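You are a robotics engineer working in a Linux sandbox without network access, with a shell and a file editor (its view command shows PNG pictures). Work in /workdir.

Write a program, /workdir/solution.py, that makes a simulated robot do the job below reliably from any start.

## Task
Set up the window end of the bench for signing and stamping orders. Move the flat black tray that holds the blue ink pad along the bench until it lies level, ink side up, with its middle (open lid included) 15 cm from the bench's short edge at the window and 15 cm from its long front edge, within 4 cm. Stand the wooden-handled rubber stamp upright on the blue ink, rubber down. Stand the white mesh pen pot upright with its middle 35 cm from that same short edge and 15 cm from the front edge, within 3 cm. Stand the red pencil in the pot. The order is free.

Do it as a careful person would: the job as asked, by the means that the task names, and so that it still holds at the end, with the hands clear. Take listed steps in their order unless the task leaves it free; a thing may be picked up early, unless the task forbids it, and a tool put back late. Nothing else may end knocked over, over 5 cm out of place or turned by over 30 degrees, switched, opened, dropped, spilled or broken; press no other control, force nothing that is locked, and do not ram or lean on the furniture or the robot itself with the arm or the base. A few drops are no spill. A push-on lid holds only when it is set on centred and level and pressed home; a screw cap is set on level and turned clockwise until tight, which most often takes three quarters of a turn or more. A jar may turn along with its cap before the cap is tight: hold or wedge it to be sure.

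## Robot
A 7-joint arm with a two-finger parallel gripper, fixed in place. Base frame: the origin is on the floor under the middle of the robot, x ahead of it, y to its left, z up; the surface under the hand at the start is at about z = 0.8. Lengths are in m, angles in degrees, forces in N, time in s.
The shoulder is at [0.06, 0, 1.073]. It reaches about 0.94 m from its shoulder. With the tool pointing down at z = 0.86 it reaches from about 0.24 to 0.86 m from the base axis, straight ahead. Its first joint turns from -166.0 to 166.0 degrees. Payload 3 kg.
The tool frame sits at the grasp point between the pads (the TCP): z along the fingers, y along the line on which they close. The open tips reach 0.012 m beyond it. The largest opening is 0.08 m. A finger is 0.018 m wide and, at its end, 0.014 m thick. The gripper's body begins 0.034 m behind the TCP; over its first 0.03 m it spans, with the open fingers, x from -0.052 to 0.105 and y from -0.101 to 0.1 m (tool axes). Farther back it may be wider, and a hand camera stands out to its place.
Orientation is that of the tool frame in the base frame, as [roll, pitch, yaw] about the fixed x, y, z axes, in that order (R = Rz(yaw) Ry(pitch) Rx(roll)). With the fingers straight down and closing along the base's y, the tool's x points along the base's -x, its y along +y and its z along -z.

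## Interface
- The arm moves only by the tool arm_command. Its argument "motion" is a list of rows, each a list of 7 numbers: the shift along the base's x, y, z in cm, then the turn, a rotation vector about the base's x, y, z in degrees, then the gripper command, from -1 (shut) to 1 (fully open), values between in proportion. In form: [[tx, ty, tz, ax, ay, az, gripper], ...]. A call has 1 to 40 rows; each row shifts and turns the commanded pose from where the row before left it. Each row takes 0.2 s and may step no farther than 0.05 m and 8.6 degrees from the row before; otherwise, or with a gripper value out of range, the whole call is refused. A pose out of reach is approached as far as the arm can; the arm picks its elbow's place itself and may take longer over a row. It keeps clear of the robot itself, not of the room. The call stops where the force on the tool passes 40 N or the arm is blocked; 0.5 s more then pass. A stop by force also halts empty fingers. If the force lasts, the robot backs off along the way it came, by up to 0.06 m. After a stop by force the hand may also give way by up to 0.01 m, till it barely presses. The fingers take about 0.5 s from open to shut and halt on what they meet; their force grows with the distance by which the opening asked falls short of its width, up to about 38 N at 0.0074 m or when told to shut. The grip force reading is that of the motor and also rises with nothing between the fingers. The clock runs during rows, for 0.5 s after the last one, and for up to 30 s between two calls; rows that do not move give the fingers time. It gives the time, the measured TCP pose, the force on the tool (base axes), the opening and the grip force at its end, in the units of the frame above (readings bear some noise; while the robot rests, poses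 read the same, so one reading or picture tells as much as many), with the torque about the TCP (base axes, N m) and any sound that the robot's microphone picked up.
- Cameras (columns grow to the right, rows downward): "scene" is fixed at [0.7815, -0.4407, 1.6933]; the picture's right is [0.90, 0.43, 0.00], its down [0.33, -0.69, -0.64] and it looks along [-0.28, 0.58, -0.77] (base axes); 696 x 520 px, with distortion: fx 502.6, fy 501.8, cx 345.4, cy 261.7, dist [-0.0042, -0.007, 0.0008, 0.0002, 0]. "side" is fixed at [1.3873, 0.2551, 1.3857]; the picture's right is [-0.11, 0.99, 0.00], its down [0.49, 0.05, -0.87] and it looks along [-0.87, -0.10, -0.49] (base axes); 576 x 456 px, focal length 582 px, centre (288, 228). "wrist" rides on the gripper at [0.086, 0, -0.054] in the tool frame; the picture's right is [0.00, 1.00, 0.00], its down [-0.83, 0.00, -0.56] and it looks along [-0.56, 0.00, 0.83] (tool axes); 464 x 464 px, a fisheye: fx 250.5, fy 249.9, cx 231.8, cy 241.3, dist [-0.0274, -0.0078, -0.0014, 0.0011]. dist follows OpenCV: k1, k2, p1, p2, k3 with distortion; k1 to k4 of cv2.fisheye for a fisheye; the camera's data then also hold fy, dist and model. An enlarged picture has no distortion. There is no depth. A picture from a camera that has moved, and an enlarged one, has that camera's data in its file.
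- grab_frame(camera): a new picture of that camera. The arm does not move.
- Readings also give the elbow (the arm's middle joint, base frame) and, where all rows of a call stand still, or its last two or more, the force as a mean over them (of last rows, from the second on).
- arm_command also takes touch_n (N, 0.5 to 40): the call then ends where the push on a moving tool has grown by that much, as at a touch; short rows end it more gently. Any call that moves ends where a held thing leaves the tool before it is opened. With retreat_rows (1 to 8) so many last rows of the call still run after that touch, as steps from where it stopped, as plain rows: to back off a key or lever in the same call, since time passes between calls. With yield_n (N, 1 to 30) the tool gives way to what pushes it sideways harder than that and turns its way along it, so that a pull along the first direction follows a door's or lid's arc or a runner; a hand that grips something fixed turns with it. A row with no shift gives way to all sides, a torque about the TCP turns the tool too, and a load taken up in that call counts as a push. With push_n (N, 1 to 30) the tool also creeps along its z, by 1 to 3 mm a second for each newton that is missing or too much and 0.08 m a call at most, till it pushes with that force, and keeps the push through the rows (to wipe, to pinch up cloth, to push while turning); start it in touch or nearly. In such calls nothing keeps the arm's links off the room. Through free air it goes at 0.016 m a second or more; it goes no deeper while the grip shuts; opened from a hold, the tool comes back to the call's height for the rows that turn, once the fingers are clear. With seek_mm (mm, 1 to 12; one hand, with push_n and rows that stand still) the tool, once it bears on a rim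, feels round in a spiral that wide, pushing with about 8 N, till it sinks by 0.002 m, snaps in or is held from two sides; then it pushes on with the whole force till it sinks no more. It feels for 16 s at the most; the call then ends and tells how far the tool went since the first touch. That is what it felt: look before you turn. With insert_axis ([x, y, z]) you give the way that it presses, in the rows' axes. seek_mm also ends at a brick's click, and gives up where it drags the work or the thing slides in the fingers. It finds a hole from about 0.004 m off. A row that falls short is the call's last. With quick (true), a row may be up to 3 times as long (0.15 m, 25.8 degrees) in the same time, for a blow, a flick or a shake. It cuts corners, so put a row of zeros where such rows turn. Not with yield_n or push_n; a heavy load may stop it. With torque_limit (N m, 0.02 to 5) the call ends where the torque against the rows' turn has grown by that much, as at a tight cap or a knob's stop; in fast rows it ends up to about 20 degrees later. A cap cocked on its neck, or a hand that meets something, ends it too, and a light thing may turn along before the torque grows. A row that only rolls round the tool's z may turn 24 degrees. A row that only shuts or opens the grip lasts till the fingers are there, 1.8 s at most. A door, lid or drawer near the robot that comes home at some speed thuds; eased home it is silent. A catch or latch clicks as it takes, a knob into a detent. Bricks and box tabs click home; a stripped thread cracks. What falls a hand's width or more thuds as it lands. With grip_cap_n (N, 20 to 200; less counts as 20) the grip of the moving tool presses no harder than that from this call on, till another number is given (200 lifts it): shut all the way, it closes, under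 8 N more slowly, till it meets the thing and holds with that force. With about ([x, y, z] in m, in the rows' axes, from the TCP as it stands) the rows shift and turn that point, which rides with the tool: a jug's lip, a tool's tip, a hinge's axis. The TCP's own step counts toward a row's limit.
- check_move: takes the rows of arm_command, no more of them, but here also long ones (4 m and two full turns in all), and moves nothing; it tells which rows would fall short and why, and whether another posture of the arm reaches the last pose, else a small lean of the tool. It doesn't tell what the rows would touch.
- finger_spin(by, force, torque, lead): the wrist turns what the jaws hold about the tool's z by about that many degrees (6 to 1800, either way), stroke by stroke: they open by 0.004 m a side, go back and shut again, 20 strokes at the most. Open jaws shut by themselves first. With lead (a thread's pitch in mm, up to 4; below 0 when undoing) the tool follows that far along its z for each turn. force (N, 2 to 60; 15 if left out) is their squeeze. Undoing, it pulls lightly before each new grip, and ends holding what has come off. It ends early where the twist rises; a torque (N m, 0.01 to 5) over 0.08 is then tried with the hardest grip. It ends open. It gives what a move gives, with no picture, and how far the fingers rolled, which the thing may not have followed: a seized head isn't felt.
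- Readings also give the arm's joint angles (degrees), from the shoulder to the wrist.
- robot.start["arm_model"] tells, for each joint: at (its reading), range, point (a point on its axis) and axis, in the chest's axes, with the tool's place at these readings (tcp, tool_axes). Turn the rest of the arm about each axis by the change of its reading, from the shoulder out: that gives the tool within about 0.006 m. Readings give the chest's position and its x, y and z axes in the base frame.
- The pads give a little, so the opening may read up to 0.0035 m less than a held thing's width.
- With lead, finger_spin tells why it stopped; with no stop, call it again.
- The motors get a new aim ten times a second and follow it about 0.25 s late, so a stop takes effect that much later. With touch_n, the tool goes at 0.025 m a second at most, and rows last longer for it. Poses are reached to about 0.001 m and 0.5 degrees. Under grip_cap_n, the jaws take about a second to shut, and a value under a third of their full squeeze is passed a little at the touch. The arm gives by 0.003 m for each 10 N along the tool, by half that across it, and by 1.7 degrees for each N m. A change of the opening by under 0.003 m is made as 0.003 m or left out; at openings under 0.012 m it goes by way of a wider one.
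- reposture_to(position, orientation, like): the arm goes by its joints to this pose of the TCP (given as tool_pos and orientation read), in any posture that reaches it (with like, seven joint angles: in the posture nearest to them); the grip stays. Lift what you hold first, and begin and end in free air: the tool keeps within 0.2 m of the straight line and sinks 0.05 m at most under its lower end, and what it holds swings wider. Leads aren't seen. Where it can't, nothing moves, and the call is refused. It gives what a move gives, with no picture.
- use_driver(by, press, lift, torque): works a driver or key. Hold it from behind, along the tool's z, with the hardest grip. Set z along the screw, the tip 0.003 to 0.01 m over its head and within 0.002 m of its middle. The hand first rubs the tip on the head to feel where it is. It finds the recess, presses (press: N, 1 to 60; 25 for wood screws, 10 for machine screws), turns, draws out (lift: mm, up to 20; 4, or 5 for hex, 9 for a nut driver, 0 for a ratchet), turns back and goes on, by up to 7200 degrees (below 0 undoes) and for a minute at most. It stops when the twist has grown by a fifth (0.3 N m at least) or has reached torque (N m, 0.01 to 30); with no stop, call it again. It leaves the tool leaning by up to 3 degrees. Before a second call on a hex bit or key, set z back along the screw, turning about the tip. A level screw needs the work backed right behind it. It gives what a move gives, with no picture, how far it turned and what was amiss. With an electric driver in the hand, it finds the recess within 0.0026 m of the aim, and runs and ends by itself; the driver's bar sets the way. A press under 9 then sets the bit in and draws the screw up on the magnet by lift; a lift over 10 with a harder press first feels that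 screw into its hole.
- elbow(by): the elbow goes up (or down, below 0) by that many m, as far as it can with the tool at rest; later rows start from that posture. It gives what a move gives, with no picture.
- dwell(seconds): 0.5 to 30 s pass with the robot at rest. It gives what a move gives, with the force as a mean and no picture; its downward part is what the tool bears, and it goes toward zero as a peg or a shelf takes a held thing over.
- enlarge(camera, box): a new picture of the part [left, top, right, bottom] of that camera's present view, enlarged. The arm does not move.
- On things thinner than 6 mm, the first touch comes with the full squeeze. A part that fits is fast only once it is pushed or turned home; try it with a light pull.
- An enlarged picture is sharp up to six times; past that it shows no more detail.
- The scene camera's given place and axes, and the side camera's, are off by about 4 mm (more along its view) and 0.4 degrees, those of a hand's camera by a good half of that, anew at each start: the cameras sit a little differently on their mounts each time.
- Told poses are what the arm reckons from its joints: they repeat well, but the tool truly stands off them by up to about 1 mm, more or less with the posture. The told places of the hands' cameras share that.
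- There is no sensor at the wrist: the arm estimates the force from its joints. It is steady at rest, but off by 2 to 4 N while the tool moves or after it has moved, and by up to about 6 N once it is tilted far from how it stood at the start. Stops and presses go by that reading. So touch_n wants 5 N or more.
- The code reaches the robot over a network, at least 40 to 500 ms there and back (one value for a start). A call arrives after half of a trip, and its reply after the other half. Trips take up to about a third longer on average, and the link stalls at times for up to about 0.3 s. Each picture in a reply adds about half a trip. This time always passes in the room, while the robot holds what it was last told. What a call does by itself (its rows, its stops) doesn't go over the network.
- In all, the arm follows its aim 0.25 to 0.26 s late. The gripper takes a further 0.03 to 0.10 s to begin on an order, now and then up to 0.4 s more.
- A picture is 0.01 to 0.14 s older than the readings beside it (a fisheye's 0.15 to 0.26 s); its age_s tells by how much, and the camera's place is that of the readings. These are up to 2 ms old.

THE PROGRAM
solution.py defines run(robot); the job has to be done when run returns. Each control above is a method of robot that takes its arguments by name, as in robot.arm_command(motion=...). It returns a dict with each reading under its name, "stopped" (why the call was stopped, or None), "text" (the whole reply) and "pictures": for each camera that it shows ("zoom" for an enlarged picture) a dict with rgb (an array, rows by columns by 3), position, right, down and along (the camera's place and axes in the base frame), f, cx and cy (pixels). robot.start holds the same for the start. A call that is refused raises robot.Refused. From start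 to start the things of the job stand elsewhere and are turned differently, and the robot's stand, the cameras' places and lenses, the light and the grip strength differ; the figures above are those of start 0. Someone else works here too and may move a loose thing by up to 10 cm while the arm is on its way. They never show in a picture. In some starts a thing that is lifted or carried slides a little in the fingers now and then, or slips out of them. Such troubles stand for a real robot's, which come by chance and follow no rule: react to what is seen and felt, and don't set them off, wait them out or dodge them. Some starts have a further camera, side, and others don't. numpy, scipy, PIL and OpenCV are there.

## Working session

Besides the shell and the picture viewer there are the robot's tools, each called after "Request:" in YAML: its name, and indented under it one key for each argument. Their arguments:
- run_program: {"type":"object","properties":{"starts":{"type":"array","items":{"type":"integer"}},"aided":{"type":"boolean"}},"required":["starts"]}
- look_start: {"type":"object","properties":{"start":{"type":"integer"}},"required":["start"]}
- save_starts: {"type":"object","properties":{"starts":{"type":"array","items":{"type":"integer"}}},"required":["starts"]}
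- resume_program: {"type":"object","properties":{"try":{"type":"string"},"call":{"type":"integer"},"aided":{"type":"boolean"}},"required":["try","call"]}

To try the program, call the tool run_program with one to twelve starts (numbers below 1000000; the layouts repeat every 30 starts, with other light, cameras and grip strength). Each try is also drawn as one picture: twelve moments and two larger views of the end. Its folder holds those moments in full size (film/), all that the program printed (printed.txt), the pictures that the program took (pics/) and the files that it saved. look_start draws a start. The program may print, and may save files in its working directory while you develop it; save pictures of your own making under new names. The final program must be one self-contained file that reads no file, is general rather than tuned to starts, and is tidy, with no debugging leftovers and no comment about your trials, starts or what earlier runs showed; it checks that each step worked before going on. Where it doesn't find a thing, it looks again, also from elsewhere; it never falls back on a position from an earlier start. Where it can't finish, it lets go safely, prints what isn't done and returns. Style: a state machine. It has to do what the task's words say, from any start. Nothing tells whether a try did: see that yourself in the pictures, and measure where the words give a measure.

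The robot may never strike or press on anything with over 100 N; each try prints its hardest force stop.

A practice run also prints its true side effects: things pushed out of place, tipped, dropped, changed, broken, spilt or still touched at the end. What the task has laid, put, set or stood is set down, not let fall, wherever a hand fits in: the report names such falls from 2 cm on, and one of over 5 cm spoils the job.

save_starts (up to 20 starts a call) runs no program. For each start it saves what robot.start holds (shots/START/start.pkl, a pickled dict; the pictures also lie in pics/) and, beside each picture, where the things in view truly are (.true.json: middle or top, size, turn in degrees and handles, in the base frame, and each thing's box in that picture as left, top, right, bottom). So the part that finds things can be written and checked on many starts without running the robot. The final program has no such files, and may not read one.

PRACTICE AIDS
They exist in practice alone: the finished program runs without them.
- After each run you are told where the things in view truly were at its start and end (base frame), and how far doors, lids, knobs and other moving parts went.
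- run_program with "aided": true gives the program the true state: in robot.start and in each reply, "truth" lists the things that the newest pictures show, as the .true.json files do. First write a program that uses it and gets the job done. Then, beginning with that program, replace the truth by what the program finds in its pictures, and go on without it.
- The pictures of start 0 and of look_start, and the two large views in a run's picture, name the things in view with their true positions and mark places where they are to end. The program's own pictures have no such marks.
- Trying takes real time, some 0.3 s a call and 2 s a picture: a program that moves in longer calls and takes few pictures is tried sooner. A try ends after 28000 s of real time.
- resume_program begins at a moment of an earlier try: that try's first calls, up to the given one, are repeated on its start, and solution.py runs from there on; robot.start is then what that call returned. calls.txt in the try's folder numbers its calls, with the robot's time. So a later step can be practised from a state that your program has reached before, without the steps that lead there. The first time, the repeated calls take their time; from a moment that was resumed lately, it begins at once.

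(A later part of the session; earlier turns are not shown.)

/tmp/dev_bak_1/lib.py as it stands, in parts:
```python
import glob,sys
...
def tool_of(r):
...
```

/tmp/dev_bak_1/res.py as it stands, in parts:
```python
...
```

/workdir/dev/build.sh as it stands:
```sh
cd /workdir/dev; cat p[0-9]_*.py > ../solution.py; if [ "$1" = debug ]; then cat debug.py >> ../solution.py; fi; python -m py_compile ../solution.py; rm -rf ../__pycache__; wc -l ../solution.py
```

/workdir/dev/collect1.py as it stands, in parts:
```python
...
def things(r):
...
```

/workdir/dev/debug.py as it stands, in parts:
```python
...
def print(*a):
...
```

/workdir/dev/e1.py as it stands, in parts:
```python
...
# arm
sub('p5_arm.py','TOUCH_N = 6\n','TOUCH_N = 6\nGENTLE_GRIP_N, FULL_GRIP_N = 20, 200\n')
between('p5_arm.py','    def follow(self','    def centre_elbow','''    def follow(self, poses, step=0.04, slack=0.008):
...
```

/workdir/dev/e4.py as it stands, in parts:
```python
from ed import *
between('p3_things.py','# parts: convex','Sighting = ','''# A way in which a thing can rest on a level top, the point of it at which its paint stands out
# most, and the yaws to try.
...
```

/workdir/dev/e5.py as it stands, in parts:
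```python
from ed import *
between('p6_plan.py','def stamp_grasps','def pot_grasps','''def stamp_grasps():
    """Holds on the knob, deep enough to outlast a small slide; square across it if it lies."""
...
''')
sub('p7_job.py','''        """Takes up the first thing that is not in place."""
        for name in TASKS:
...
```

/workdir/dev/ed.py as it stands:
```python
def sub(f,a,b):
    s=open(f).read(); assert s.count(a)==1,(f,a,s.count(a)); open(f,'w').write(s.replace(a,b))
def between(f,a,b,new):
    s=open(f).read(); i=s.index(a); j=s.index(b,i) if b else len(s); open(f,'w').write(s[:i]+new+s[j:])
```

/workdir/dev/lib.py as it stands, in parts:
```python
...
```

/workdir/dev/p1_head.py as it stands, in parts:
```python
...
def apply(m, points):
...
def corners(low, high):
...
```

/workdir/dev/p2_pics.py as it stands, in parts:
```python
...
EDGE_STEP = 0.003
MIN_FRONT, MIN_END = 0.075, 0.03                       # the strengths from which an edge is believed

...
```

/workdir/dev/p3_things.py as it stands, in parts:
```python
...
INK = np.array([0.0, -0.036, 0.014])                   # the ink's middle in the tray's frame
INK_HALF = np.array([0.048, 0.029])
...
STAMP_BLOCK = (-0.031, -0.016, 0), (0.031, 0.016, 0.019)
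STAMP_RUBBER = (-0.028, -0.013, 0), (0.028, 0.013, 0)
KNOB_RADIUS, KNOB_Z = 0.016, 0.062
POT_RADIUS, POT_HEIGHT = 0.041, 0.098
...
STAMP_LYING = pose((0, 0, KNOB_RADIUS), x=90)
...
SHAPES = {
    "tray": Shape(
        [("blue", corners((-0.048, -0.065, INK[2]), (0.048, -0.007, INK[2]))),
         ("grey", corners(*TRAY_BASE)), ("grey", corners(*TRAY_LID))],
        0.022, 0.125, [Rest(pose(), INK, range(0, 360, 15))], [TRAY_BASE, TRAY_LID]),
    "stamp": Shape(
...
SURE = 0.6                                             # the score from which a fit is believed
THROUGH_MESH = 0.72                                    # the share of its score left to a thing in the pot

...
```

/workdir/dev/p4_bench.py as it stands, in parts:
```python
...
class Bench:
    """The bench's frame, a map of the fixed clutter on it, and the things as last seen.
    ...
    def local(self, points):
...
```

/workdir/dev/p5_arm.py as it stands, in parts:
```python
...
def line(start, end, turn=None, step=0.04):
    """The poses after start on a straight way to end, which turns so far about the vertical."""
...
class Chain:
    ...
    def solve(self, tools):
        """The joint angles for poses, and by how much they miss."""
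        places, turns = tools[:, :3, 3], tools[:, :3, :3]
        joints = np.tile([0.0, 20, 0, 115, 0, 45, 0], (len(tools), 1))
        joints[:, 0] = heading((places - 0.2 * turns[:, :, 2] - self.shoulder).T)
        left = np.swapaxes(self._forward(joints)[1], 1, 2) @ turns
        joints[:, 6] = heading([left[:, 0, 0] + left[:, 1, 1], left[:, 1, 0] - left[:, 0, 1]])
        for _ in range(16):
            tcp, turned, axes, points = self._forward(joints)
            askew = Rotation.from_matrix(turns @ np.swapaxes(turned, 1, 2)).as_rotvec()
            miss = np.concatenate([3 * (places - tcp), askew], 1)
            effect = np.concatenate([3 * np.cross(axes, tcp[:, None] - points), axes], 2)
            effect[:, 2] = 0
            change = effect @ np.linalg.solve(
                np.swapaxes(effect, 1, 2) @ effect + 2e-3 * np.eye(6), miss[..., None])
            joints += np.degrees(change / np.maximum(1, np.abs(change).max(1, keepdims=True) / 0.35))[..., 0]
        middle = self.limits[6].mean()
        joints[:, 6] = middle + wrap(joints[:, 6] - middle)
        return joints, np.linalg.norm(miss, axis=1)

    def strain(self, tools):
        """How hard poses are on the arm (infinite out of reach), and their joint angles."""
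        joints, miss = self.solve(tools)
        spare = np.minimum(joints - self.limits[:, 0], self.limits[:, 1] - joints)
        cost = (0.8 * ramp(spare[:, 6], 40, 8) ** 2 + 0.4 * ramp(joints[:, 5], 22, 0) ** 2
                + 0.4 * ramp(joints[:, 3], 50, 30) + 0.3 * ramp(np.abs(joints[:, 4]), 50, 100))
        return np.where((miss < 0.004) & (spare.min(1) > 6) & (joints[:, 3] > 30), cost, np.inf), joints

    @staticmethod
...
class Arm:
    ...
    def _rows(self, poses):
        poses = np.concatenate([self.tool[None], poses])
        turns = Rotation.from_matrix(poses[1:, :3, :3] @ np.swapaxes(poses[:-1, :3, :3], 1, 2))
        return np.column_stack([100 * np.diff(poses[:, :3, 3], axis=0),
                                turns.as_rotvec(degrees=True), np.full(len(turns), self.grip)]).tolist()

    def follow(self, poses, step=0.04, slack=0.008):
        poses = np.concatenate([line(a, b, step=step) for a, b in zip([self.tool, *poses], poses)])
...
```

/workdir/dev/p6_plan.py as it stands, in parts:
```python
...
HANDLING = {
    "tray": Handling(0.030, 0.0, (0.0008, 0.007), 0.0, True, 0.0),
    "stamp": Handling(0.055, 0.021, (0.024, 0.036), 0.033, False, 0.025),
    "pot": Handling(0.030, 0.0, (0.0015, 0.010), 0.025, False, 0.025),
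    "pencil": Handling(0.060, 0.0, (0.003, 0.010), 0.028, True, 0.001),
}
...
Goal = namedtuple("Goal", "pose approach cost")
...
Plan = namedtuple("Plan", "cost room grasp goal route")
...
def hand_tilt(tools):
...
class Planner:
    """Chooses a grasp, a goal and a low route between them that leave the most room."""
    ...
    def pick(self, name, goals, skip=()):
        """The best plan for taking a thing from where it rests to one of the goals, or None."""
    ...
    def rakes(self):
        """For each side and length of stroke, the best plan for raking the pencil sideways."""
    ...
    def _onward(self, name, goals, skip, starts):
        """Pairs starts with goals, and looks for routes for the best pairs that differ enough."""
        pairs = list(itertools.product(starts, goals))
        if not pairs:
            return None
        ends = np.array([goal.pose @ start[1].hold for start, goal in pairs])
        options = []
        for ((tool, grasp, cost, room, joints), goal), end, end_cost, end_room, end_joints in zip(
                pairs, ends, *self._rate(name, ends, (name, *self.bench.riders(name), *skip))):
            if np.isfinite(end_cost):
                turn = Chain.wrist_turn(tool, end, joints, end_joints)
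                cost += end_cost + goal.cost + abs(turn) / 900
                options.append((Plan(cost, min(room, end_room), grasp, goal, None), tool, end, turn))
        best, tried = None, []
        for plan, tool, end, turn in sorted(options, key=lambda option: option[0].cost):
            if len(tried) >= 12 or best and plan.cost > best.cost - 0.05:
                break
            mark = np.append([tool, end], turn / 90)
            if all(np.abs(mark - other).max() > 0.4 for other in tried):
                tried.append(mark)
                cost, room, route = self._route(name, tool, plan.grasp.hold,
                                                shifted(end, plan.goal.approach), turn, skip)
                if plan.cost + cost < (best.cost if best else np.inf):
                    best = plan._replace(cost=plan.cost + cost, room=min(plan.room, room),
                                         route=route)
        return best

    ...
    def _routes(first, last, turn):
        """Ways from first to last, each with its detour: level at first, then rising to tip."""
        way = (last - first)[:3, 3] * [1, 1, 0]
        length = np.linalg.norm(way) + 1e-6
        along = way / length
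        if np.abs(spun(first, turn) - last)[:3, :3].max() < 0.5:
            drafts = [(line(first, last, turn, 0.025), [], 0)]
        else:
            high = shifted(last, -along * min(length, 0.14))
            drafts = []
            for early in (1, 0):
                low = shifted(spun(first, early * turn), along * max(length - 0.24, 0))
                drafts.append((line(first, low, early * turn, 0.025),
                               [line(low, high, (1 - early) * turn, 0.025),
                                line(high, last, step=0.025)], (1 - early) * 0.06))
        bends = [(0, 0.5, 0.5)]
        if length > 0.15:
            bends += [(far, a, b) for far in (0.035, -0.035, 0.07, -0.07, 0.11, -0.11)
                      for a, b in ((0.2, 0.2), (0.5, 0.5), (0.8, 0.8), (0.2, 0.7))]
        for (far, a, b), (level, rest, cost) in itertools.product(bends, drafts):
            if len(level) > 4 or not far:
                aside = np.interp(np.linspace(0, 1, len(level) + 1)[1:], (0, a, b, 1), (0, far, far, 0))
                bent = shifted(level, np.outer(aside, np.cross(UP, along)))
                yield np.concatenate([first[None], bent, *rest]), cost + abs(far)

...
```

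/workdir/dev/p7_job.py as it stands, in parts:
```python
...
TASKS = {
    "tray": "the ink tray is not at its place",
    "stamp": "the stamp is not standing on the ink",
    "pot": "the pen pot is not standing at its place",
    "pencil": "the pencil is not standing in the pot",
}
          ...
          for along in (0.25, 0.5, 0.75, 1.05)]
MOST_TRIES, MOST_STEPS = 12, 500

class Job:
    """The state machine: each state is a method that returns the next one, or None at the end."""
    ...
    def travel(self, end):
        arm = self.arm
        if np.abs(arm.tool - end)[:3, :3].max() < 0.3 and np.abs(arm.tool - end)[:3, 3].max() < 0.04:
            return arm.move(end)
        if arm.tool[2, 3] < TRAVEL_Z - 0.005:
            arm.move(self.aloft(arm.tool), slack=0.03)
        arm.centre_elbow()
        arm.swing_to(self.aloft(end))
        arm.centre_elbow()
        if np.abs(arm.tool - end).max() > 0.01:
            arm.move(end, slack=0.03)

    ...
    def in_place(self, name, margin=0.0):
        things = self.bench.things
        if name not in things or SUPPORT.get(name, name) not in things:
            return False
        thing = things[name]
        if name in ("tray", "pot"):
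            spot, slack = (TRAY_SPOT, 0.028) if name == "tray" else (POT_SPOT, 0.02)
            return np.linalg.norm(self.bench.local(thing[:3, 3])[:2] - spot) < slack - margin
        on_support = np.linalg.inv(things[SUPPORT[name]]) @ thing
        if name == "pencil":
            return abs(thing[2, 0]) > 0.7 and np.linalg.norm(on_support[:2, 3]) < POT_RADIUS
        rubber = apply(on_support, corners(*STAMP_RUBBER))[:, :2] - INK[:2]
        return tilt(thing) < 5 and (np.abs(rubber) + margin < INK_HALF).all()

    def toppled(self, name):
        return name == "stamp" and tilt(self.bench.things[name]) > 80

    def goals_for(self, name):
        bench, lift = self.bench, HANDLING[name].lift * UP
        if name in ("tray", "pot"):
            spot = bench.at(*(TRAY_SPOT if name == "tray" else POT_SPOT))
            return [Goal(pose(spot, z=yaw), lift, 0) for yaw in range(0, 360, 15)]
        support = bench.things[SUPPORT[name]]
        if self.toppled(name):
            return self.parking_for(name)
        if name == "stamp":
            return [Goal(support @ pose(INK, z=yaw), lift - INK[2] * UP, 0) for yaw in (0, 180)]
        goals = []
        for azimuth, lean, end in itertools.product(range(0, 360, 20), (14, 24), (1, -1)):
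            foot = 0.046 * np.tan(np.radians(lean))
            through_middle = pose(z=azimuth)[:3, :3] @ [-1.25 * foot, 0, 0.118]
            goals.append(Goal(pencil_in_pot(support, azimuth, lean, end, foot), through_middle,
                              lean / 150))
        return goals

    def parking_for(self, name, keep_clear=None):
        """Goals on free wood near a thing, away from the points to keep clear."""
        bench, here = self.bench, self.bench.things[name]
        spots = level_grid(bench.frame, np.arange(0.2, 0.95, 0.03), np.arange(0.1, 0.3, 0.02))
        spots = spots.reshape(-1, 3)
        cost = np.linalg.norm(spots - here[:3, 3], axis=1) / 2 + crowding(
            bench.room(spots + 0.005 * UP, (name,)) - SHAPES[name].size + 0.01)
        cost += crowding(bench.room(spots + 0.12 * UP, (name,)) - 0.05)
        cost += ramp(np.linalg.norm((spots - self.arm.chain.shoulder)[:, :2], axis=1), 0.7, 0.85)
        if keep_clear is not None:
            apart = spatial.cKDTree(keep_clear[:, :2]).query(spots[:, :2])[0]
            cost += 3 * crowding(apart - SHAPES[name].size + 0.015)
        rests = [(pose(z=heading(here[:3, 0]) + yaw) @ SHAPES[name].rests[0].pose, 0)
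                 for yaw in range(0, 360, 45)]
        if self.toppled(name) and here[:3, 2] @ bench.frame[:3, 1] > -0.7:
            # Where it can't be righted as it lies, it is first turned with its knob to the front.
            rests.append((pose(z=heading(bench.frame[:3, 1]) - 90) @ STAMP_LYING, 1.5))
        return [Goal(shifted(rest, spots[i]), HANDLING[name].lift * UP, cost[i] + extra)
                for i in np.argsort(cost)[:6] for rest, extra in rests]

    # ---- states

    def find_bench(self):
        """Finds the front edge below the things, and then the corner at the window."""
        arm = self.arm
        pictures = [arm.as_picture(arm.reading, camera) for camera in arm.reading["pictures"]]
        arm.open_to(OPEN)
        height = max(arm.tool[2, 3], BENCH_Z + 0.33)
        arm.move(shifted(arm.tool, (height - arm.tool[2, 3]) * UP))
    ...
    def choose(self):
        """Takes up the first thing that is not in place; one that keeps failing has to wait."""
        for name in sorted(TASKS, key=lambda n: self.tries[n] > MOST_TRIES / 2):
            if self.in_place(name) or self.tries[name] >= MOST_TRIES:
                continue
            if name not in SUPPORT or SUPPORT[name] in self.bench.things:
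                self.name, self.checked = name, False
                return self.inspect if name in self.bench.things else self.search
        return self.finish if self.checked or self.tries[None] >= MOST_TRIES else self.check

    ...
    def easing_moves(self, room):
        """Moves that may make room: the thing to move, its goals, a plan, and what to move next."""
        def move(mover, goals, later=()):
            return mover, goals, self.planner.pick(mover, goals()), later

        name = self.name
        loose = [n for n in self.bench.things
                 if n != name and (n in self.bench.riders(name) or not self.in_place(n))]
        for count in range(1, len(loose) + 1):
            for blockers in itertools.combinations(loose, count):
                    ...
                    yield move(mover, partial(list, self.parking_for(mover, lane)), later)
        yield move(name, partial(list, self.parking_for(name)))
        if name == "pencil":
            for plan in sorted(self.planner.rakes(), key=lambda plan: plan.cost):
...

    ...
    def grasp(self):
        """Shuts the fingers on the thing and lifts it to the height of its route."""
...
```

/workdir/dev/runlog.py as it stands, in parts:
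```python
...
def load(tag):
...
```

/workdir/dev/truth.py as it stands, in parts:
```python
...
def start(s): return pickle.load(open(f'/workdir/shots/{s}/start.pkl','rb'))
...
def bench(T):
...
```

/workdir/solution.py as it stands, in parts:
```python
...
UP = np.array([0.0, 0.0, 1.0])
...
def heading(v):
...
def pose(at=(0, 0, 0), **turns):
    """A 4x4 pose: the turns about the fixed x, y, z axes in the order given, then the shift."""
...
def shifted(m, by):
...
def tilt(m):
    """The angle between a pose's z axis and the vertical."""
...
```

```bash
cd /workdir/dev && cat > e6.py <<'EOF'
from ed import *
between('p7_job.py','''        rests = [(pose(z=heading(here''','    # ---- states','''        rests = rests or [pose(z=heading(here[:3, 0]) + yaw) @ SHAPES[name].rests[0].pose
                          for yaw in range(0, 360, 45)]
        return [Goal(shifted(rest, spots[i]), HANDLING[name].lift * UP, cost[i])
                for i in np.argsort(cost)[:6] for rest in rests]

''')
sub('p7_job.py','def parking_for(self, name, keep_clear=None):','def parking_for(self, name, keep_clear=None, rests=None):')
sub('p7_job.py','''        yield move(name, partial(list, self.parking_for(name)))
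''','''        if self.toppled(name):
            for turn in (-45, -90, 90, 0):
                lying = pose(z=heading(self.bench.frame[:3, 1]) - 90 + turn) @ STAMP_LYING
                yield move(name, partial(list, self.parking_for(name, rests=[lying])))
        yield move(name, partial(list, self.parking_for(name)))
''')
sub('p7_job.py','''        return name == "stamp" and tilt(self.bench.things[name]) > 80
''','''        return name == "stamp" and tilt(self.bench.things.get(name, pose())) > 80
''')
sub('p7_job.py','''        """Takes up the first thing that is not in place; one that keeps failing has to wait."""
        for name in sorted(TASKS, key=lambda n: self.tries[n] > MOST_TRIES / 2):
''','''        """Takes up a thing that is not in place: a toppled one first, a troublesome one last."""
        for name in sorted(TASKS, key=lambda n: (2 * self.tries[n] > MOST_TRIES, not self.toppled(n))):
''')
sub('p7_job.py','''        for name in sorted(TASKS, key=lambda n: (2 * self.tries[n] > MOST_TRIES, not self.toppled(n))):
''','''        for name in sorted(TASKS, key=lambda n: (self.tries[n] > FEW_TRIES, not self.toppled(n))):
''')
sub('p7_job.py','MOST_TRIES, MOST_STEPS = 12, 500','FEW_TRIES, MOST_TRIES, MOST_STEPS = 6, 12, 500')
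# line lengths
sub('p2_pics.py','MIN_FRONT, MIN_END = 0.075, 0.03                       # the strengths from which an edge is believed','MIN_FRONT, MIN_END = 0.075, 0.03                       # the strengths that make an edge believed')
sub('p3_things.py',"# the share of its score left to a thing in the pot","# the share of its score left in the pot")
sub('p5_arm.py','''            joints += np.degrees(change / np.maximum(1, np.abs(change).max(1, keepdims=True) / 0.35))[..., 0]
''','''            change /= np.maximum(1, np.abs(change).max(1, keepdims=True) / 0.35)
            joints += np.degrees(change[..., 0])
''')
sub('p5_arm.py','''        return np.where((miss < 0.004) & (spare.min(1) > 6) & (joints[:, 3] > 30), cost, np.inf), joints
''','''        reached = (miss < 0.004) & (spare.min(1) > 6) & (joints[:, 3] > 30)
        return np.where(reached, cost, np.inf), joints
''')
sub('p5_arm.py','''        return np.column_stack([100 * np.diff(poses[:, :3, 3], axis=0),
                                turns.as_rotvec(degrees=True), np.full(len(turns), self.grip)]).tolist()
''','''        return np.column_stack([100 * np.diff(poses[:, :3, 3], axis=0),
                                turns.as_rotvec(degrees=True),
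                                np.full(len(turns), self.grip)]).tolist()
''')
sub('p6_plan.py','''                options.append((Plan(cost, min(room, end_room), grasp, goal, None), tool, end, turn))
''','''                draft = Plan(cost, min(room, end_room), grasp, goal, None)
                options.append((draft, tool, end, turn))
''')
sub('p6_plan.py','''                aside = np.interp(np.linspace(0, 1, len(level) + 1)[1:], (0, a, b, 1), (0, far, far, 0))
''','''                share = np.linspace(0, 1, len(level) + 1)[1:]
                aside = np.interp(share, (0, a, b, 1), (0, far, far, 0))
''')
sub('p7_job.py','''        if np.abs(arm.tool - end)[:3, :3].max() < 0.3 and np.abs(arm.tool - end)[:3, 3].max() < 0.04:
''','''        change = np.abs(arm.tool - end)
        if change[:3, :3].max() < 0.3 and change[:3, 3].max() < 0.04:
''')
EOF
python e6.py; sh build.sh debug; cat topple.py >> ../solution.py; awk 'length>100{print FILENAME": "FNR": "length}' p[0-9]_*.py
```

```text
1639 ../solution.py
```

Request:
run_program:
  starts: [0,5]
  aided: true

```text
start 0: the program ran to its end; ended at 385 s after 239 calls; force stops 0; side effects: none; picture: runs/020_start0/film.png
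truly, at the start (base frame, m): ink pad middle [0.475, 0.217, 0.808], turned 157.0 degrees; bench left end top [0.29, 0.488, 0.8], turned -45.0 degrees; rubber stamp middle [0.362, 0.327, 0.839], turned 142.0 degrees; ink pad top [0.49, 0.25, 0.814], turned 157.0 degrees; pen pot middle [0.653, 0.19, 0.849], turned -35.0 degrees; pencil middle [0.787, -0.062, 0.804], turned 171.0 degrees; measuring jug middle [0.403, 0.757, 0.872], turned 155.0 degrees
truly, at the end (base frame, m): ink pad middle [0.222, 0.529, 0.808], turned 150.0 degrees; bench left end top [0.29, 0.488, 0.8], turned -45.0 degrees; rubber stamp middle [0.241, 0.558, 0.853], turned -30.0 degrees; ink pad top [0.24, 0.56, 0.814], turned 150.0 degrees; pen pot middle [0.653, 0.19, 0.849], turned -35.0 degrees; pencil middle [0.787, -0.062, 0.804], turned 171.0 degrees; measuring jug middle [0.403, 0.757, 0.872], turned 155.0 degrees; wooden clapper middle [0.552, 0.721, 0.822], turned 48.0 degrees
truly, parts that move: water mist bottle trigger turns from 0 (shut) to 20 (open) degrees: -0 at the start, -0 to -0 on the way, -0 at the end
Not done: the pen pot is not standing at its place; the pencil is not standing in the pot.
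END t 384.7 tries {'pot': 99, 'pencil': 99, 'stamp': 6, 'tray': 1} cpu 40

start 5: the program ran to its end; ended at 221 s after 154 calls; force stops 0; side effects: none; picture: runs/020_start5/film.png
truly, at the start (base frame, m): ink pad middle [0.594, 0.205, 0.808], turned 135.0 degrees; bench left end top [0.361, 0.488, 0.8], turned -45.0 degrees; rubber stamp middle [0.457, 0.489, 0.839], turned -71.0 degrees; ink pad top [0.62, 0.231, 0.814], turned 135.0 degrees; pen pot middle [0.674, 0.101, 0.849], turned 40.0 degrees; pencil middle [0.74, 0.008, 0.804], turned -154.0 degrees
truly, at the end (base frame, m): ink pad middle [0.288, 0.529, 0.808], turned -180.0 degrees; bench left end top [0.361, 0.488, 0.8], turned -45.0 degrees; rubber stamp middle [0.288, 0.563, 0.853], turned -2.0 degrees; ink pad top [0.288, 0.565, 0.814], turned -180.0 degrees; pen pot middle [0.674, 0.101, 0.849], turned 40.0 degrees; pencil middle [0.74, 0.008, 0.804], turned -154.0 degrees; measuring jug middle [0.474, 0.757, 0.872], turned 155.0 degrees; wooden clapper middle [0.622, 0.721, 0.822], turned 48.0 degrees
truly, parts that move: water mist bottle trigger turns from 0 (shut) to 20 (open) degrees: -0 at the start, -0 to -0 on the way, -0 at the end
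Not done: the pen pot is not standing at its place; the pencil is not standing in the pot.
END t 221.1 tries {'pot': 99, 'pencil': 99, 'stamp': 2, 'tray': 1} cpu 28
```

```bash
cd /workdir/dev && python res.py 020 v | grep -v -E "edge|Not done" | cut -c1-120 | uniq -f1 | head -40; grep -h "stamp at" ../runs/020*/dbg.txt | head -30
```

```text
== 020_start0
   46 plan stamp cost 0.45 room 35 to [0.38, 0.12, 0.02] tilt 0/0 n 13 cpu 3.3
   79 plan stamp cost 1.02 room 17 to [0.35, 0.1, 0.0] tilt 45/45 n 23 cpu 0.1
   114 plan stamp cost 0.35 room 17 to [0.54, 0.14, 0.01] tilt 0/0 n 11 cpu 6.7
   123 carry (stamp): stopped in row 5: the held thing left the tool; the commanded pose is now the measured one
   141 plan stamp cost 0.34 room 17 to [0.54, 0.14, 0.01] tilt 0/0 n 9 cpu 7.4
   170 plan tray cost 0.20 room 27 to [0.15, 0.15, 0.0] tilt 0/0 n 18 cpu 0.1
   207 plan stamp cost 0.17 room 17 to [0.14, 0.18, 0.01] tilt 0/0 n 2 cpu 0.4
   239 END t 384.7 tries {'pot': 99, 'pencil': 99, 'stamp': 6, 'tray': 1} cpu 40
== 020_start5
   46 plan stamp cost 1.48 room 13 to [0.26, 0.2, 0.0] tilt 45/45 n 23 cpu 0.1
   85 plan stamp cost 0.23 room 17 to [0.59, 0.17, 0.01] tilt 0/0 n 15 cpu 4.4
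   117 plan tray cost 0.22 room 32 to [0.15, 0.15, 0.0] tilt 0/0 n 17 cpu 0.2
   154 END t 221.1 tries {'pot': 99, 'pencil': 99, 'stamp': 2, 'tray': 1} cpu 28
   stamp at [0.394, 0.105, 0.0] tilt 0 err [0, -2, 0]
   stamp at [0.393, 0.115, 0.016] tilt 90 err [1, -3, 0]
   stamp at [0.382, 0.121, 0.016] tilt 90 err [3, 1, 0]
   stamp at [0.344, 0.097, 0.0] tilt 0 err [1, 3, 0]
   stamp at [0.345, 0.106, 0.0] tilt 0 err [-1, -1, 0]
   stamp at [0.539, 0.144, 0.014] tilt 0 err [3, 2, 0]
   stamp at [0.117, 0.18, 0.014] tilt 0 err [-3, 2, 0]
   stamp at [0.144, 0.186, 0.014] tilt 0 err [2, 2, 0]
   stamp at [0.299, 0.241, 0.0] tilt 0 err [1, -3, 0]
   stamp at [0.286, 0.218, 0.016] tilt 90 err [-1, -3, 0]
   stamp at [0.259, 0.199, 0.0] tilt 0 err [-1, -2, 0]
   stamp at [0.596, 0.174, 0.014] tilt 0 err [1, -2, 0]
```

```bash
cd /workdir/dev && python - <<'EOF'
from ed import *
sub('p3_things.py','STAMP_RUBBER = (-0.028, -0.013, 0), (0.028, 0.013, 0)\n','')
sub('p7_job.py','''        rubber = apply(on_support, corners(*STAMP_RUBBER))[:, :2] - INK[:2]
        return tilt(thing) < 5 and (np.abs(rubber) + margin < INK_HALF).all()
''','''        block = apply(on_support, corners(*STAMP_BLOCK))[:, :2] - INK[:2]
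        return tilt(thing) < 5 and (np.abs(block) + margin < INK_HALF - 0.001).all()
''')
EOF
sh build.sh debug
cat > judge.py <<'EOF'
# end-state errors from the last truth in the log (aided runs)
from runlog import *
for run in sorted(glob.glob(f'/workdir/runs/{sys.argv[1]}_*'),key=lambda d:int(d.split('start')[1])):
    D=pickle.load(open(run+'/log.pkl','rb')); T={}
    for e in D['log']:
        for t in e['truth'] or []: T[t['name']+('' if 'centre' in t else ' top')]=t
    print(os.path.basename(run),list(T) if len(sys.argv)>2 else '', T.get('bench left end top') if len(sys.argv)>2 else '')
EOF
python judge.py 020 v | cut -c1-600; ls ../runs/020_start0
```

```text
1638 ../solution.py
020_start0 ['ink pad', 'bench left end top', 'rubber stamp', 'ink pad top', 'pen pot', 'pencil', 'measuring jug', 'wooden clapper', 'water mist bottle trigger', 'cutting mat', 'iron filler cap', 'star pattern fabric panel'] {'name': 'bench left end', 'top': [0.29, 0.488, 0.8], 'size': [0.4, 0.28], 'yaw': -45.0}
020_start5 ['ink pad', 'bench left end top', 'rubber stamp', 'ink pad top', 'pen pot', 'pencil', 'measuring jug', 'wooden clapper', 'water mist bottle trigger', 'cutting mat'] {'name': 'bench left end', 'top': [0.361, 0.488, 0.8], 'size': [0.4, 0.28], 'yaw': -45.0}
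calls.txt
dbg.txt
film
film.png
log.pkl
pics
printed.txt
solution.py
```

Request:
run_program:
  starts: [30,31,32,33,35,36,37,38,39,40]
  aided: true

```text
start 30: the program ran to its end; ended at 236 s after 169 calls; force stops 0; side effects: none; picture: runs/021_start30/film.png
truly, at the start (base frame, m): ink pad middle [0.475, 0.217, 0.808], turned 157.0 degrees; bench left end top [0.29, 0.488, 0.8], turned -45.0 degrees; rubber stamp middle [0.362, 0.327, 0.839], turned 142.0 degrees; ink pad top [0.49, 0.25, 0.814], turned 157.0 degrees; pen pot middle [0.653, 0.19, 0.849], turned -35.0 degrees; pencil middle [0.787, -0.062, 0.804], turned 171.0 degrees
truly, at the end (base frame, m): ink pad middle [0.222, 0.532, 0.808], turned 150.0 degrees; bench left end top [0.29, 0.488, 0.8], turned -45.0 degrees; rubber stamp middle [0.233, 0.562, 0.853], turned 150.0 degrees; ink pad top [0.24, 0.563, 0.814], turned 150.0 degrees; pen pot middle [0.361, 0.384, 0.849], turned -32.0 degrees; pencil middle [0.345, 0.385, 0.876], turned 176.0 degrees; measuring jug middle [0.403, 0.757, 0.872], turned 155.0 degrees; wooden clapper middle [0.552, 0.721, 0.822], turned 48.0 degrees
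truly, parts that move: water mist bottle trigger turns from 0 (shut) to 20 (open) degrees: -0 at the start, -0 to -0 on the way, -0 at the end; spray button slides from 0 (shut) to 5 (open) mm: -0 at the start, -0 to -0 on the way, -0 at the end
Done.
END t 235.6 tries {'stamp': 1, 'tray': 1, 'pot': 1, 'pencil': 1} cpu 23

start 31: the program ran to its end; ended at 252 s after 169 calls; force stops 0; side effects: none; picture: runs/021_start31/film.png
truly, at the start (base frame, m): ink pad middle [0.521, 0.267, 0.808], turned 23.0 degrees; bench left end top [0.29, 0.559, 0.8], turned -45.0 degrees; rubber stamp middle [0.37, 0.357, 0.839], turned -13.0 degrees; ink pad top [0.535, 0.233, 0.814], turned 23.0 degrees; pen pot middle [0.597, 0.095, 0.849], turned -77.0 degrees; pencil middle [0.727, -0.056, 0.804], turned 150.0 degrees
truly, at the end (base frame, m): ink pad middle [0.218, 0.599, 0.808], turned 90.0 degrees; bench left end top [0.29, 0.559, 0.8], turned -45.0 degrees; rubber stamp middle [0.256, 0.601, 0.853], turned 86.0 degrees; ink pad top [0.254, 0.599, 0.814], turned 90.0 degrees; pen pot middle [0.358, 0.46, 0.849], turned -75.0 degrees; pencil middle [0.342, 0.463, 0.876], turned 169.0 degrees; measuring jug middle [0.403, 0.827, 0.872], turned 155.0 degrees; wooden clapper middle [0.551, 0.792, 0.822], turned 48.0 degrees
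truly, parts that move: water mist bottle trigger turns from 0 (shut) to 20 (open) degrees: -0 at the start, -0 to -0 on the way, -0 at the end; spray button slides from 0 (shut) to 5 (open) mm: -0 at the start, -0 to -0 on the way, -0 at the end; steam burst button slides from 0 (shut) to 5 (open) mm: -0 at the start, -0 to -0 on the way, -0 at the end
Done.
END t 251.8 tries {'stamp': 1, 'tray': 1, 'pot': 1, 'pencil': 1} cpu 32

start 32: the program ran to its end; ended at 257 s after 172 calls; force stops 0; side effects: none; picture: runs/021_start32/film.png
truly, at the start (base frame, m): ink pad middle [0.521, 0.375, 0.808], turned -51.0 degrees; bench left end top [0.325, 0.594, 0.8], turned -45.0 degrees; rubber stamp middle [0.363, 0.412, 0.839], turned -119.0 degrees; ink pad top [0.493, 0.353, 0.814], turned -51.0 degrees; pen pot middle [0.589, 0.194, 0.849], turned 156.0 degrees; pencil middle [0.911, 0.077, 0.804], turned -121.0 degrees
truly, at the end (base frame, m): ink pad middle [0.253, 0.632, 0.808], turned 105.0 degrees; bench left end top [0.325, 0.594, 0.8], turned -45.0 degrees; rubber stamp middle [0.288, 0.644, 0.853], turned -74.0 degrees; ink pad top [0.288, 0.641, 0.814], turned 105.0 degrees; pen pot middle [0.396, 0.49, 0.849], turned 156.0 degrees; pencil middle [0.397, 0.474, 0.876], turned -86.0 degrees; measuring jug middle [0.438, 0.863, 0.872], turned 155.0 degrees; wooden clapper middle [0.587, 0.827, 0.822], turned 48.0 degrees
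truly, parts that move: water mist bottle trigger turns from 0 (shut) to 20 (open) degrees: -0 at the start, -0 to -0 on the way, -0 at the end
Done.
END t 256.4 tries {'tray': 1, 'stamp': 1, 'pot': 1, 'pencil': 1} cpu 25

start 33: the program ran to its end; ended at 267 s after 179 calls; force stops 0; side effects: none; picture: runs/021_start33/film.png
truly, at the start (base frame, m): ink pad middle [0.503, 0.188, 0.808], turned -139.0 degrees; bench left end top [0.325, 0.523, 0.8], turned -45.0 degrees; rubber stamp middle [0.462, 0.33, 0.839], turned 57.0 degrees; ink pad top [0.479, 0.215, 0.814], turned -139.0 degrees; pen pot middle [0.754, -0.028, 0.849], turned 141.0 degrees; pencil middle [0.901, -0.052, 0.804], turned 125.0 degrees
truly, at the end (base frame, m): ink pad middle [0.262, 0.564, 0.808], turned -105.0 degrees; bench left end top [0.325, 0.523, 0.8], turned -45.0 degrees; rubber stamp middle [0.232, 0.573, 0.853], turned 74.0 degrees; ink pad top [0.227, 0.573, 0.814], turned -105.0 degrees; pen pot middle [0.397, 0.425, 0.849], turned 141.0 degrees; pencil middle [0.385, 0.436, 0.876], turned 140.0 degrees; measuring jug middle [0.438, 0.792, 0.872], turned 155.0 degrees; wooden clapper middle [0.587, 0.757, 0.822], turned 48.0 degrees
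truly, parts that move: water mist bottle trigger turns from 0 (shut) to 20 (open) degrees: -0 at the start, -0 to -0 on the way, -0 at the end
Done.
END t 266.3 tries {'stamp': 1, 'tray': 1, 'pot': 1, 'pencil': 1} cpu 28

start 35: the program ran to its end; ended at 309 s after 206 calls; force stops 0; side effects: none; picture: runs/021_start35/film.png
truly, at the start (base frame, m): ink pad middle [0.594, 0.205, 0.808], turned 135.0 degrees; bench left end top [0.36, 0.488, 0.8], turned -45.0 degrees; rubber stamp middle [0.457, 0.489, 0.839], turned -71.0 degrees; ink pad top [0.62, 0.231, 0.814], turned 135.0 degrees; pen pot middle [0.674, 0.101, 0.849], turned 40.0 degrees; pencil middle [0.74, 0.009, 0.804], turned -154.0 degrees
truly, at the end (base frame, m): ink pad middle [0.294, 0.53, 0.808], turned -180.0 degrees; bench left end top [0.36, 0.488, 0.8], turned -45.0 degrees; rubber stamp middle [0.295, 0.563, 0.853], turned 0.0 degrees; ink pad top [0.294, 0.566, 0.814], turned -180.0 degrees; pen pot middle [0.434, 0.387, 0.849], turned 45.0 degrees; pencil middle [0.418, 0.387, 0.876], turned -178.0 degrees; measuring jug middle [0.473, 0.757, 0.872], turned 155.0 degrees; wooden clapper middle [0.622, 0.721, 0.822], turned 48.0 degrees
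truly, parts that move: water mist bottle trigger turns from 0 (shut) to 20 (open) degrees: -0 at the start, -0 to -0 on the way, -0 at the end
Done.
END t 308.2 tries {'tray': 1, 'stamp': 1, 'pot': 1, 'pencil': 3} cpu 25

start 36: the program ran to its end; ended at 276 s after 168 calls; force stops 0; side effects: none; picture: runs/021_start36/film.png
truly, at the start (base frame, m): ink pad middle [0.503, 0.274, 0.808], turned 4.0 degrees; bench left end top [0.36, 0.488, 0.8], turned -45.0 degrees; rubber stamp middle [0.394, 0.467, 0.839], turned 41.0 degrees; ink pad top [0.506, 0.238, 0.814], turned 4.0 degrees; pen pot middle [0.689, 0.161, 0.849], turned 30.0 degrees; pencil middle [0.684, 0.01, 0.804], turned 122.0 degrees
truly, at the end (base frame, m): ink pad middle [0.287, 0.53, 0.808], turned 75.0 degrees; bench left end top [0.36, 0.488, 0.8], turned -45.0 degrees; rubber stamp middle [0.322, 0.521, 0.853], turned 72.0 degrees; ink pad top [0.322, 0.521, 0.814], turned 75.0 degrees; pen pot middle [0.429, 0.387, 0.849], turned 30.0 degrees; pencil middle [0.415, 0.396, 0.876], turned 145.0 degrees; measuring jug middle [0.473, 0.757, 0.872], turned 155.0 degrees; wooden clapper middle [0.622, 0.721, 0.822], turned 48.0 degrees
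truly, parts that move: water mist bottle trigger turns from 0 (shut) to 20 (open) degrees: -0 at the start, -0 to -0 on the way, -0 at the end
Done.
END t 275.9 tries {'stamp': 1, 'tray': 1, 'pot': 1, 'pencil': 1} cpu 31

start 37: the program ran to its end; ended at 279 s after 201 calls; force stops 0; side effects: none; picture: runs/021_start37/film.png
truly, at the start (base frame, m): ink pad middle [0.544, 0.305, 0.808], turned -22.0 degrees; bench left end top [0.361, 0.559, 0.8], turned -45.0 degrees; rubber stamp middle [0.542, 0.513, 0.839], turned -3.0 degrees; ink pad top [0.531, 0.272, 0.814], turned -22.0 degrees; pen pot middle [0.648, 0.17, 0.849], turned -51.0 degrees; pencil middle [0.82, 0.048, 0.804], turned 67.0 degrees
truly, at the end (base frame, m): ink pad middle [0.293, 0.601, 0.808], turned -75.0 degrees; bench left end top [0.361, 0.559, 0.8], turned -45.0 degrees; rubber stamp middle [0.257, 0.592, 0.853], turned 104.0 degrees; ink pad top [0.258, 0.592, 0.814], turned -75.0 degrees; pen pot middle [0.436, 0.459, 0.849], turned -54.0 degrees; pencil middle [0.426, 0.47, 0.875], turned -44.0 degrees; measuring jug middle [0.474, 0.827, 0.872], turned 155.0 degrees; wooden clapper middle [0.622, 0.792, 0.822], turned 48.0 degrees
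truly, parts that move: water mist bottle trigger turns from 0 (shut) to 20 (open) degrees: -0 at the start, -0 to -0 on the way, -0 at the end
Done.
END t 278.4 tries {'tray': 1, 'stamp': 1, 'pot': 1, 'pencil': 2} cpu 27

start 38: the program ran to its end; ended at 520 s after 258 calls; force stops 0; side effects: none; picture: runs/021_start38/film.png
truly, at the start (base frame, m): ink pad middle [0.439, 0.27, 0.808], turned 131.0 degrees; bench left end top [0.29, 0.559, 0.8], turned -45.0 degrees; rubber stamp middle [0.634, 0.306, 0.839], turned -169.0 degrees; ink pad top [0.466, 0.293, 0.814], turned 131.0 degrees; pen pot middle [0.801, 0.077, 0.849], turned 130.0 degrees; pencil middle [0.865, -0.008, 0.804], turned -127.0 degrees
truly, at the end (base frame, m): ink pad middle [0.224, 0.598, 0.808], turned 135.0 degrees; bench left end top [0.29, 0.559, 0.8], turned -45.0 degrees; rubber stamp middle [0.247, 0.623, 0.853], turned 133.0 degrees; ink pad top [0.249, 0.624, 0.814], turned 135.0 degrees; pen pot middle [0.368, 0.456, 0.849], turned 130.0 degrees; pencil middle [0.865, -0.008, 0.804], turned -127.0 degrees; measuring jug middle [0.403, 0.827, 0.872], turned 155.0 degrees; wooden clapper middle [0.552, 0.792, 0.822], turned 48.0 degrees
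truly, parts that move: water mist bottle trigger turns from 0 (shut) to 20 (open) degrees: -0 at the start, -0 to -0 on the way, -0 at the end; spray button slides from 0 (shut) to 5 (open) mm: -0 at the start, -0 to -0 on the way, -0 at the end; steam burst button slides from 0 (shut) to 5 (open) mm: -0 at the start, -0 to -0 on the way, -0 at the end
Not done: the pencil is not standing in the pot.
END t 518.9 tries {'tray': 1, 'stamp': 1, 'pot': 1, 'pencil': 12} cpu 92

start 39: the program ran to its end; ended at 428 s after 281 calls; force stops 0; side effects: pencil on the floor; picture: runs/021_start39/film.png
truly, at the start (base frame, m): ink pad middle [0.531, 0.204, 0.808], turned -67.0 degrees; bench left end top [0.36, 0.488, 0.8], turned -45.0 degrees; rubber stamp middle [0.462, 0.528, 0.839], turned -43.0 degrees; ink pad top [0.498, 0.19, 0.814], turned -67.0 degrees; pen pot middle [0.66, 0.081, 0.849], turned -56.0 degrees; pencil middle [0.723, -0.016, 0.804], turned -150.0 degrees
truly, at the end (base frame, m): ink pad middle [0.282, 0.528, 0.808], turned 60.0 degrees; bench left end top [0.36, 0.488, 0.8], turned -45.0 degrees; rubber stamp middle [0.311, 0.508, 0.853], turned -119.0 degrees; ink pad top [0.313, 0.51, 0.814], turned 60.0 degrees; pen pot middle [0.429, 0.383, 0.849], turned -49.0 degrees; pencil middle [0.248, -0.096, 0.004], turned 65.0 degrees; measuring jug middle [0.473, 0.757, 0.872], turned 155.0 degrees; wooden clapper middle [0.622, 0.721, 0.822], turned 48.0 degrees
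truly, parts that move: water mist bottle trigger turns from 0 (shut) to 20 (open) degrees: -0 at the start, -0 to -0 on the way, -0 at the end
Not done: the pencil is not standing in the pot.
END t 427.4 tries {'tray': 1, 'stamp': 1, 'pot': 4, 'pencil': 12} cpu 32

start 40: the program ran to its end; ended at 307 s after 200 calls; force stops 0; side effects: none; picture: runs/021_start40/film.png
truly, at the start (base frame, m): ink pad middle [0.466, 0.187, 0.808], turned 80.0 degrees; bench left end top [0.29, 0.488, 0.8], turned -45.0 degrees; rubber stamp middle [0.496, 0.429, 0.839], turned 2.0 degrees; ink pad top [0.502, 0.181, 0.814], turned 80.0 degrees; pen pot middle [0.743, 0.088, 0.849], turned 137.0 degrees; pencil middle [0.69, -0.045, 0.804], turned -101.0 degrees
truly, at the end (base frame, m): ink pad middle [0.224, 0.529, 0.808], turned 75.0 degrees; bench left end top [0.29, 0.488, 0.8], turned -45.0 degrees; rubber stamp middle [0.259, 0.519, 0.853], turned -105.0 degrees; ink pad top [0.259, 0.52, 0.814], turned 75.0 degrees; pen pot middle [0.365, 0.386, 0.849], turned 134.0 degrees; pencil middle [0.354, 0.397, 0.875], turned -42.0 degrees; measuring jug middle [0.403, 0.757, 0.872], turned 155.0 degrees; wooden clapper middle [0.552, 0.721, 0.822], turned 48.0 degrees
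truly, parts that move: water mist bottle trigger turns from 0 (shut) to 20 (open) degrees: -0 at the start, -0 to -0 on the way, -0 at the end
Done.
END t 306.4 tries {'tray': 1, 'stamp': 2, 'pot': 1, 'pencil': 1} cpu 23
```

```bash
cd /workdir/dev && python res.py 021 | grep -v END | cut -c1-110
```

```text
== 021_start30
   71 held gap 0.0019 nominal err [-3, -6, 0]
   71 held gap 0.0019 nominal err [-3, -6, -1]
   135 held gap 0.0053 nominal err [6, -1, 0]
   135 held gap 0.0053 nominal err [6, -1, 0]
   135 held gap 0.0053 nominal err [6, 0, 0]
== 021_start31
== 021_start32
== 021_start33
== 021_start35
   130 approach (pencil): it has moved
== 021_start36
== 021_start37
   135 approach (pencil): it is not under the hand
== 021_start38
   136 make_plan (pencil): there is no room to take it
   146 make_plan (pencil): there is no room to take it
   156 make_plan (pencil): there is no room to take it
   166 make_plan (pencil): there is no room to take it
   176 make_plan (pencil): there is no room to take it
   187 make_plan (pencil): there is no room to take it
   197 make_plan (pencil): there is no room to take it
   207 make_plan (pencil): there is no room to take it
   217 make_plan (pencil): there is no room to take it
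   227 make_plan (pencil): there is no room to take it
   238 make_plan (pencil): there is no room to take it
   248 make_plan (pencil): there is no room to take it
   258 Not done: the pencil is not standing in the pot.
== 021_start39
   102 approach (pot): it has moved
   124 carry (pot): stopped in row 8: the held thing left the tool; the commanded pose is now the measured one
   178 carry (pencil): stopped in row 4: the held thing left the tool; the commanded pose is now the measured 
   209 search (pencil): not found
   240 search (pencil): not found
   281 Not done: the pencil is not standing in the pot.
== 021_start40
```

```bash
cd /workdir/dev && sed -n '/^1[5-7][0-9] make_plan pencil/,/search/p' ../runs/021_start39/dbg.txt | head -24 | cut -c1-140; cat > t25.py <<'EOF'
from runlog import *
class R: pass
D,L=load(sys.argv[1]); start=pickle.load(open(sorted(glob.glob('/workdir/shots/*/start.pkl'))[0],'rb'))
r=R(); r.start=start; j=Job(r); b=j.bench=Bench(D['frame'],()); b.free=np.unpackbits(D['free'])[:b.free.size].reshape(b.free.shape)>0; b.things=dict(D['things']); j.planner=pl=Planner(b,j.arm.chain)
if __name__=='__main__':
    P=b.things['pencil']; print('pencil ends',b.local(apply(P,np.array([[-.086,0,0],[.086,0,0]]))),'shoulder',b.local(j.arm.chain.shoulder),'dist',np.linalg.norm((P[:3,3]-j.arm.chain.shoulder)[:2]))
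    p=pl.pick('pencil',j.goals_for('pencil')); print('direct',p and (p.cost,p.room))
    p=pl.pick('pencil',j.parking_for('pencil')); print('park',p and (p.cost,p.room))
    for p in pl.rakes():
        b.things['pencil']=p.goal.pose; o=pl.pick('pencil',j.goals_for('pencil')); b.things['pencil']=P
        print('rake',round(p.cost,2),round(p.room,4),b.local(p.goal.pose[:3,3]),'tilt',hand_tilt(P@p.grasp.pick).round(),'onward',o and round(o.room,4))
    im=np.dstack([b.free[0]*255,b.free[1]*255,b.free[1]*255]).astype(np.uint8).transpose(1,0,2)[::-1]
    im=cv2.resize(im,None,fx=3,fy=3,interpolation=0)
    e=b.local(apply(P,np.array([[-.086,0,0],[.086,0,0]])))[:,:2]; px=[(int((x+.1)/.005*3),int(im.shape[0]-(y+.1)/.005*3)) for x,y in e]; cv2.line(im,*px,(0,0,255),3)
    w=[e for e in L if e['state']=='inspect' and e['name']=='pencil'][0]
    cv2.imwrite('/workdir/m1.png',np.hstack([im,cv2.resize(cv2.imread(w['file']),(480,480))]))
EOF
python t25.py 021_start38
```

```text
170 make_plan pencil t=251 j=[4, 23, -6, 95, 3, 62, -2]
   plan pencil cost 1.10 room 21 to [0.34, 0.14, 0.08] tilt 12/54 n 36 cpu 1.6
170 approach pencil t=251 j=[4, 23, -6, 95, 3, 62, -2]
178 grasp pencil t=263 j=[4, 52, -2, 68, -4, 71, -25]
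   feel left 5.3 z 0.8134 f [-1.4, 0.7, 2.1]
   held gap 0.0062 nominal err [-2, -1, 0]
   held gap 0.0058 nominal err [-1, -3, 2]
   held gap 0.0055 nominal err [1, -2, 2]
   held gap 0.0055 nominal err [3, -1, 0]
   held gap 0.0055 nominal err [3, -1, -1]
     198 arm_command stopped in row 4: the held thing left the tool; the commanded pose is now the measured one [-10.8, 17.4, 49.0, 111.2, 3
carry (pencil): stopped in row 4: the held thing left the tool; the commanded pose is now the measured one
198 recover pencil t=294 j=[-11, 17, 49, 111, 32, 89, -130]
199 review pencil t=295 j=[-11, 17, 49, 111, 32, 89, -130]
   stamp at [0.185, 0.155, 0.014] tilt 0 err [4, -4, 0]
     203 reposture_to None [32.1, 12.3, 1.8, 109.9, 40.7, 95.4, -136.3]
209 search pencil t=313 j=[27, -4, 22, 129, 2, 54, -66]
pencil ends [[0.274 0.606 0.004]
 [0.282 0.434 0.004]] shoulder [ 0.457 -0.39   0.273] dist 0.9281146344346817
direct (np.float64(6.917759835255641), np.float64(-0.0125))
park (np.float64(9.331905953016095), np.float64(-0.01664213562373095))
```

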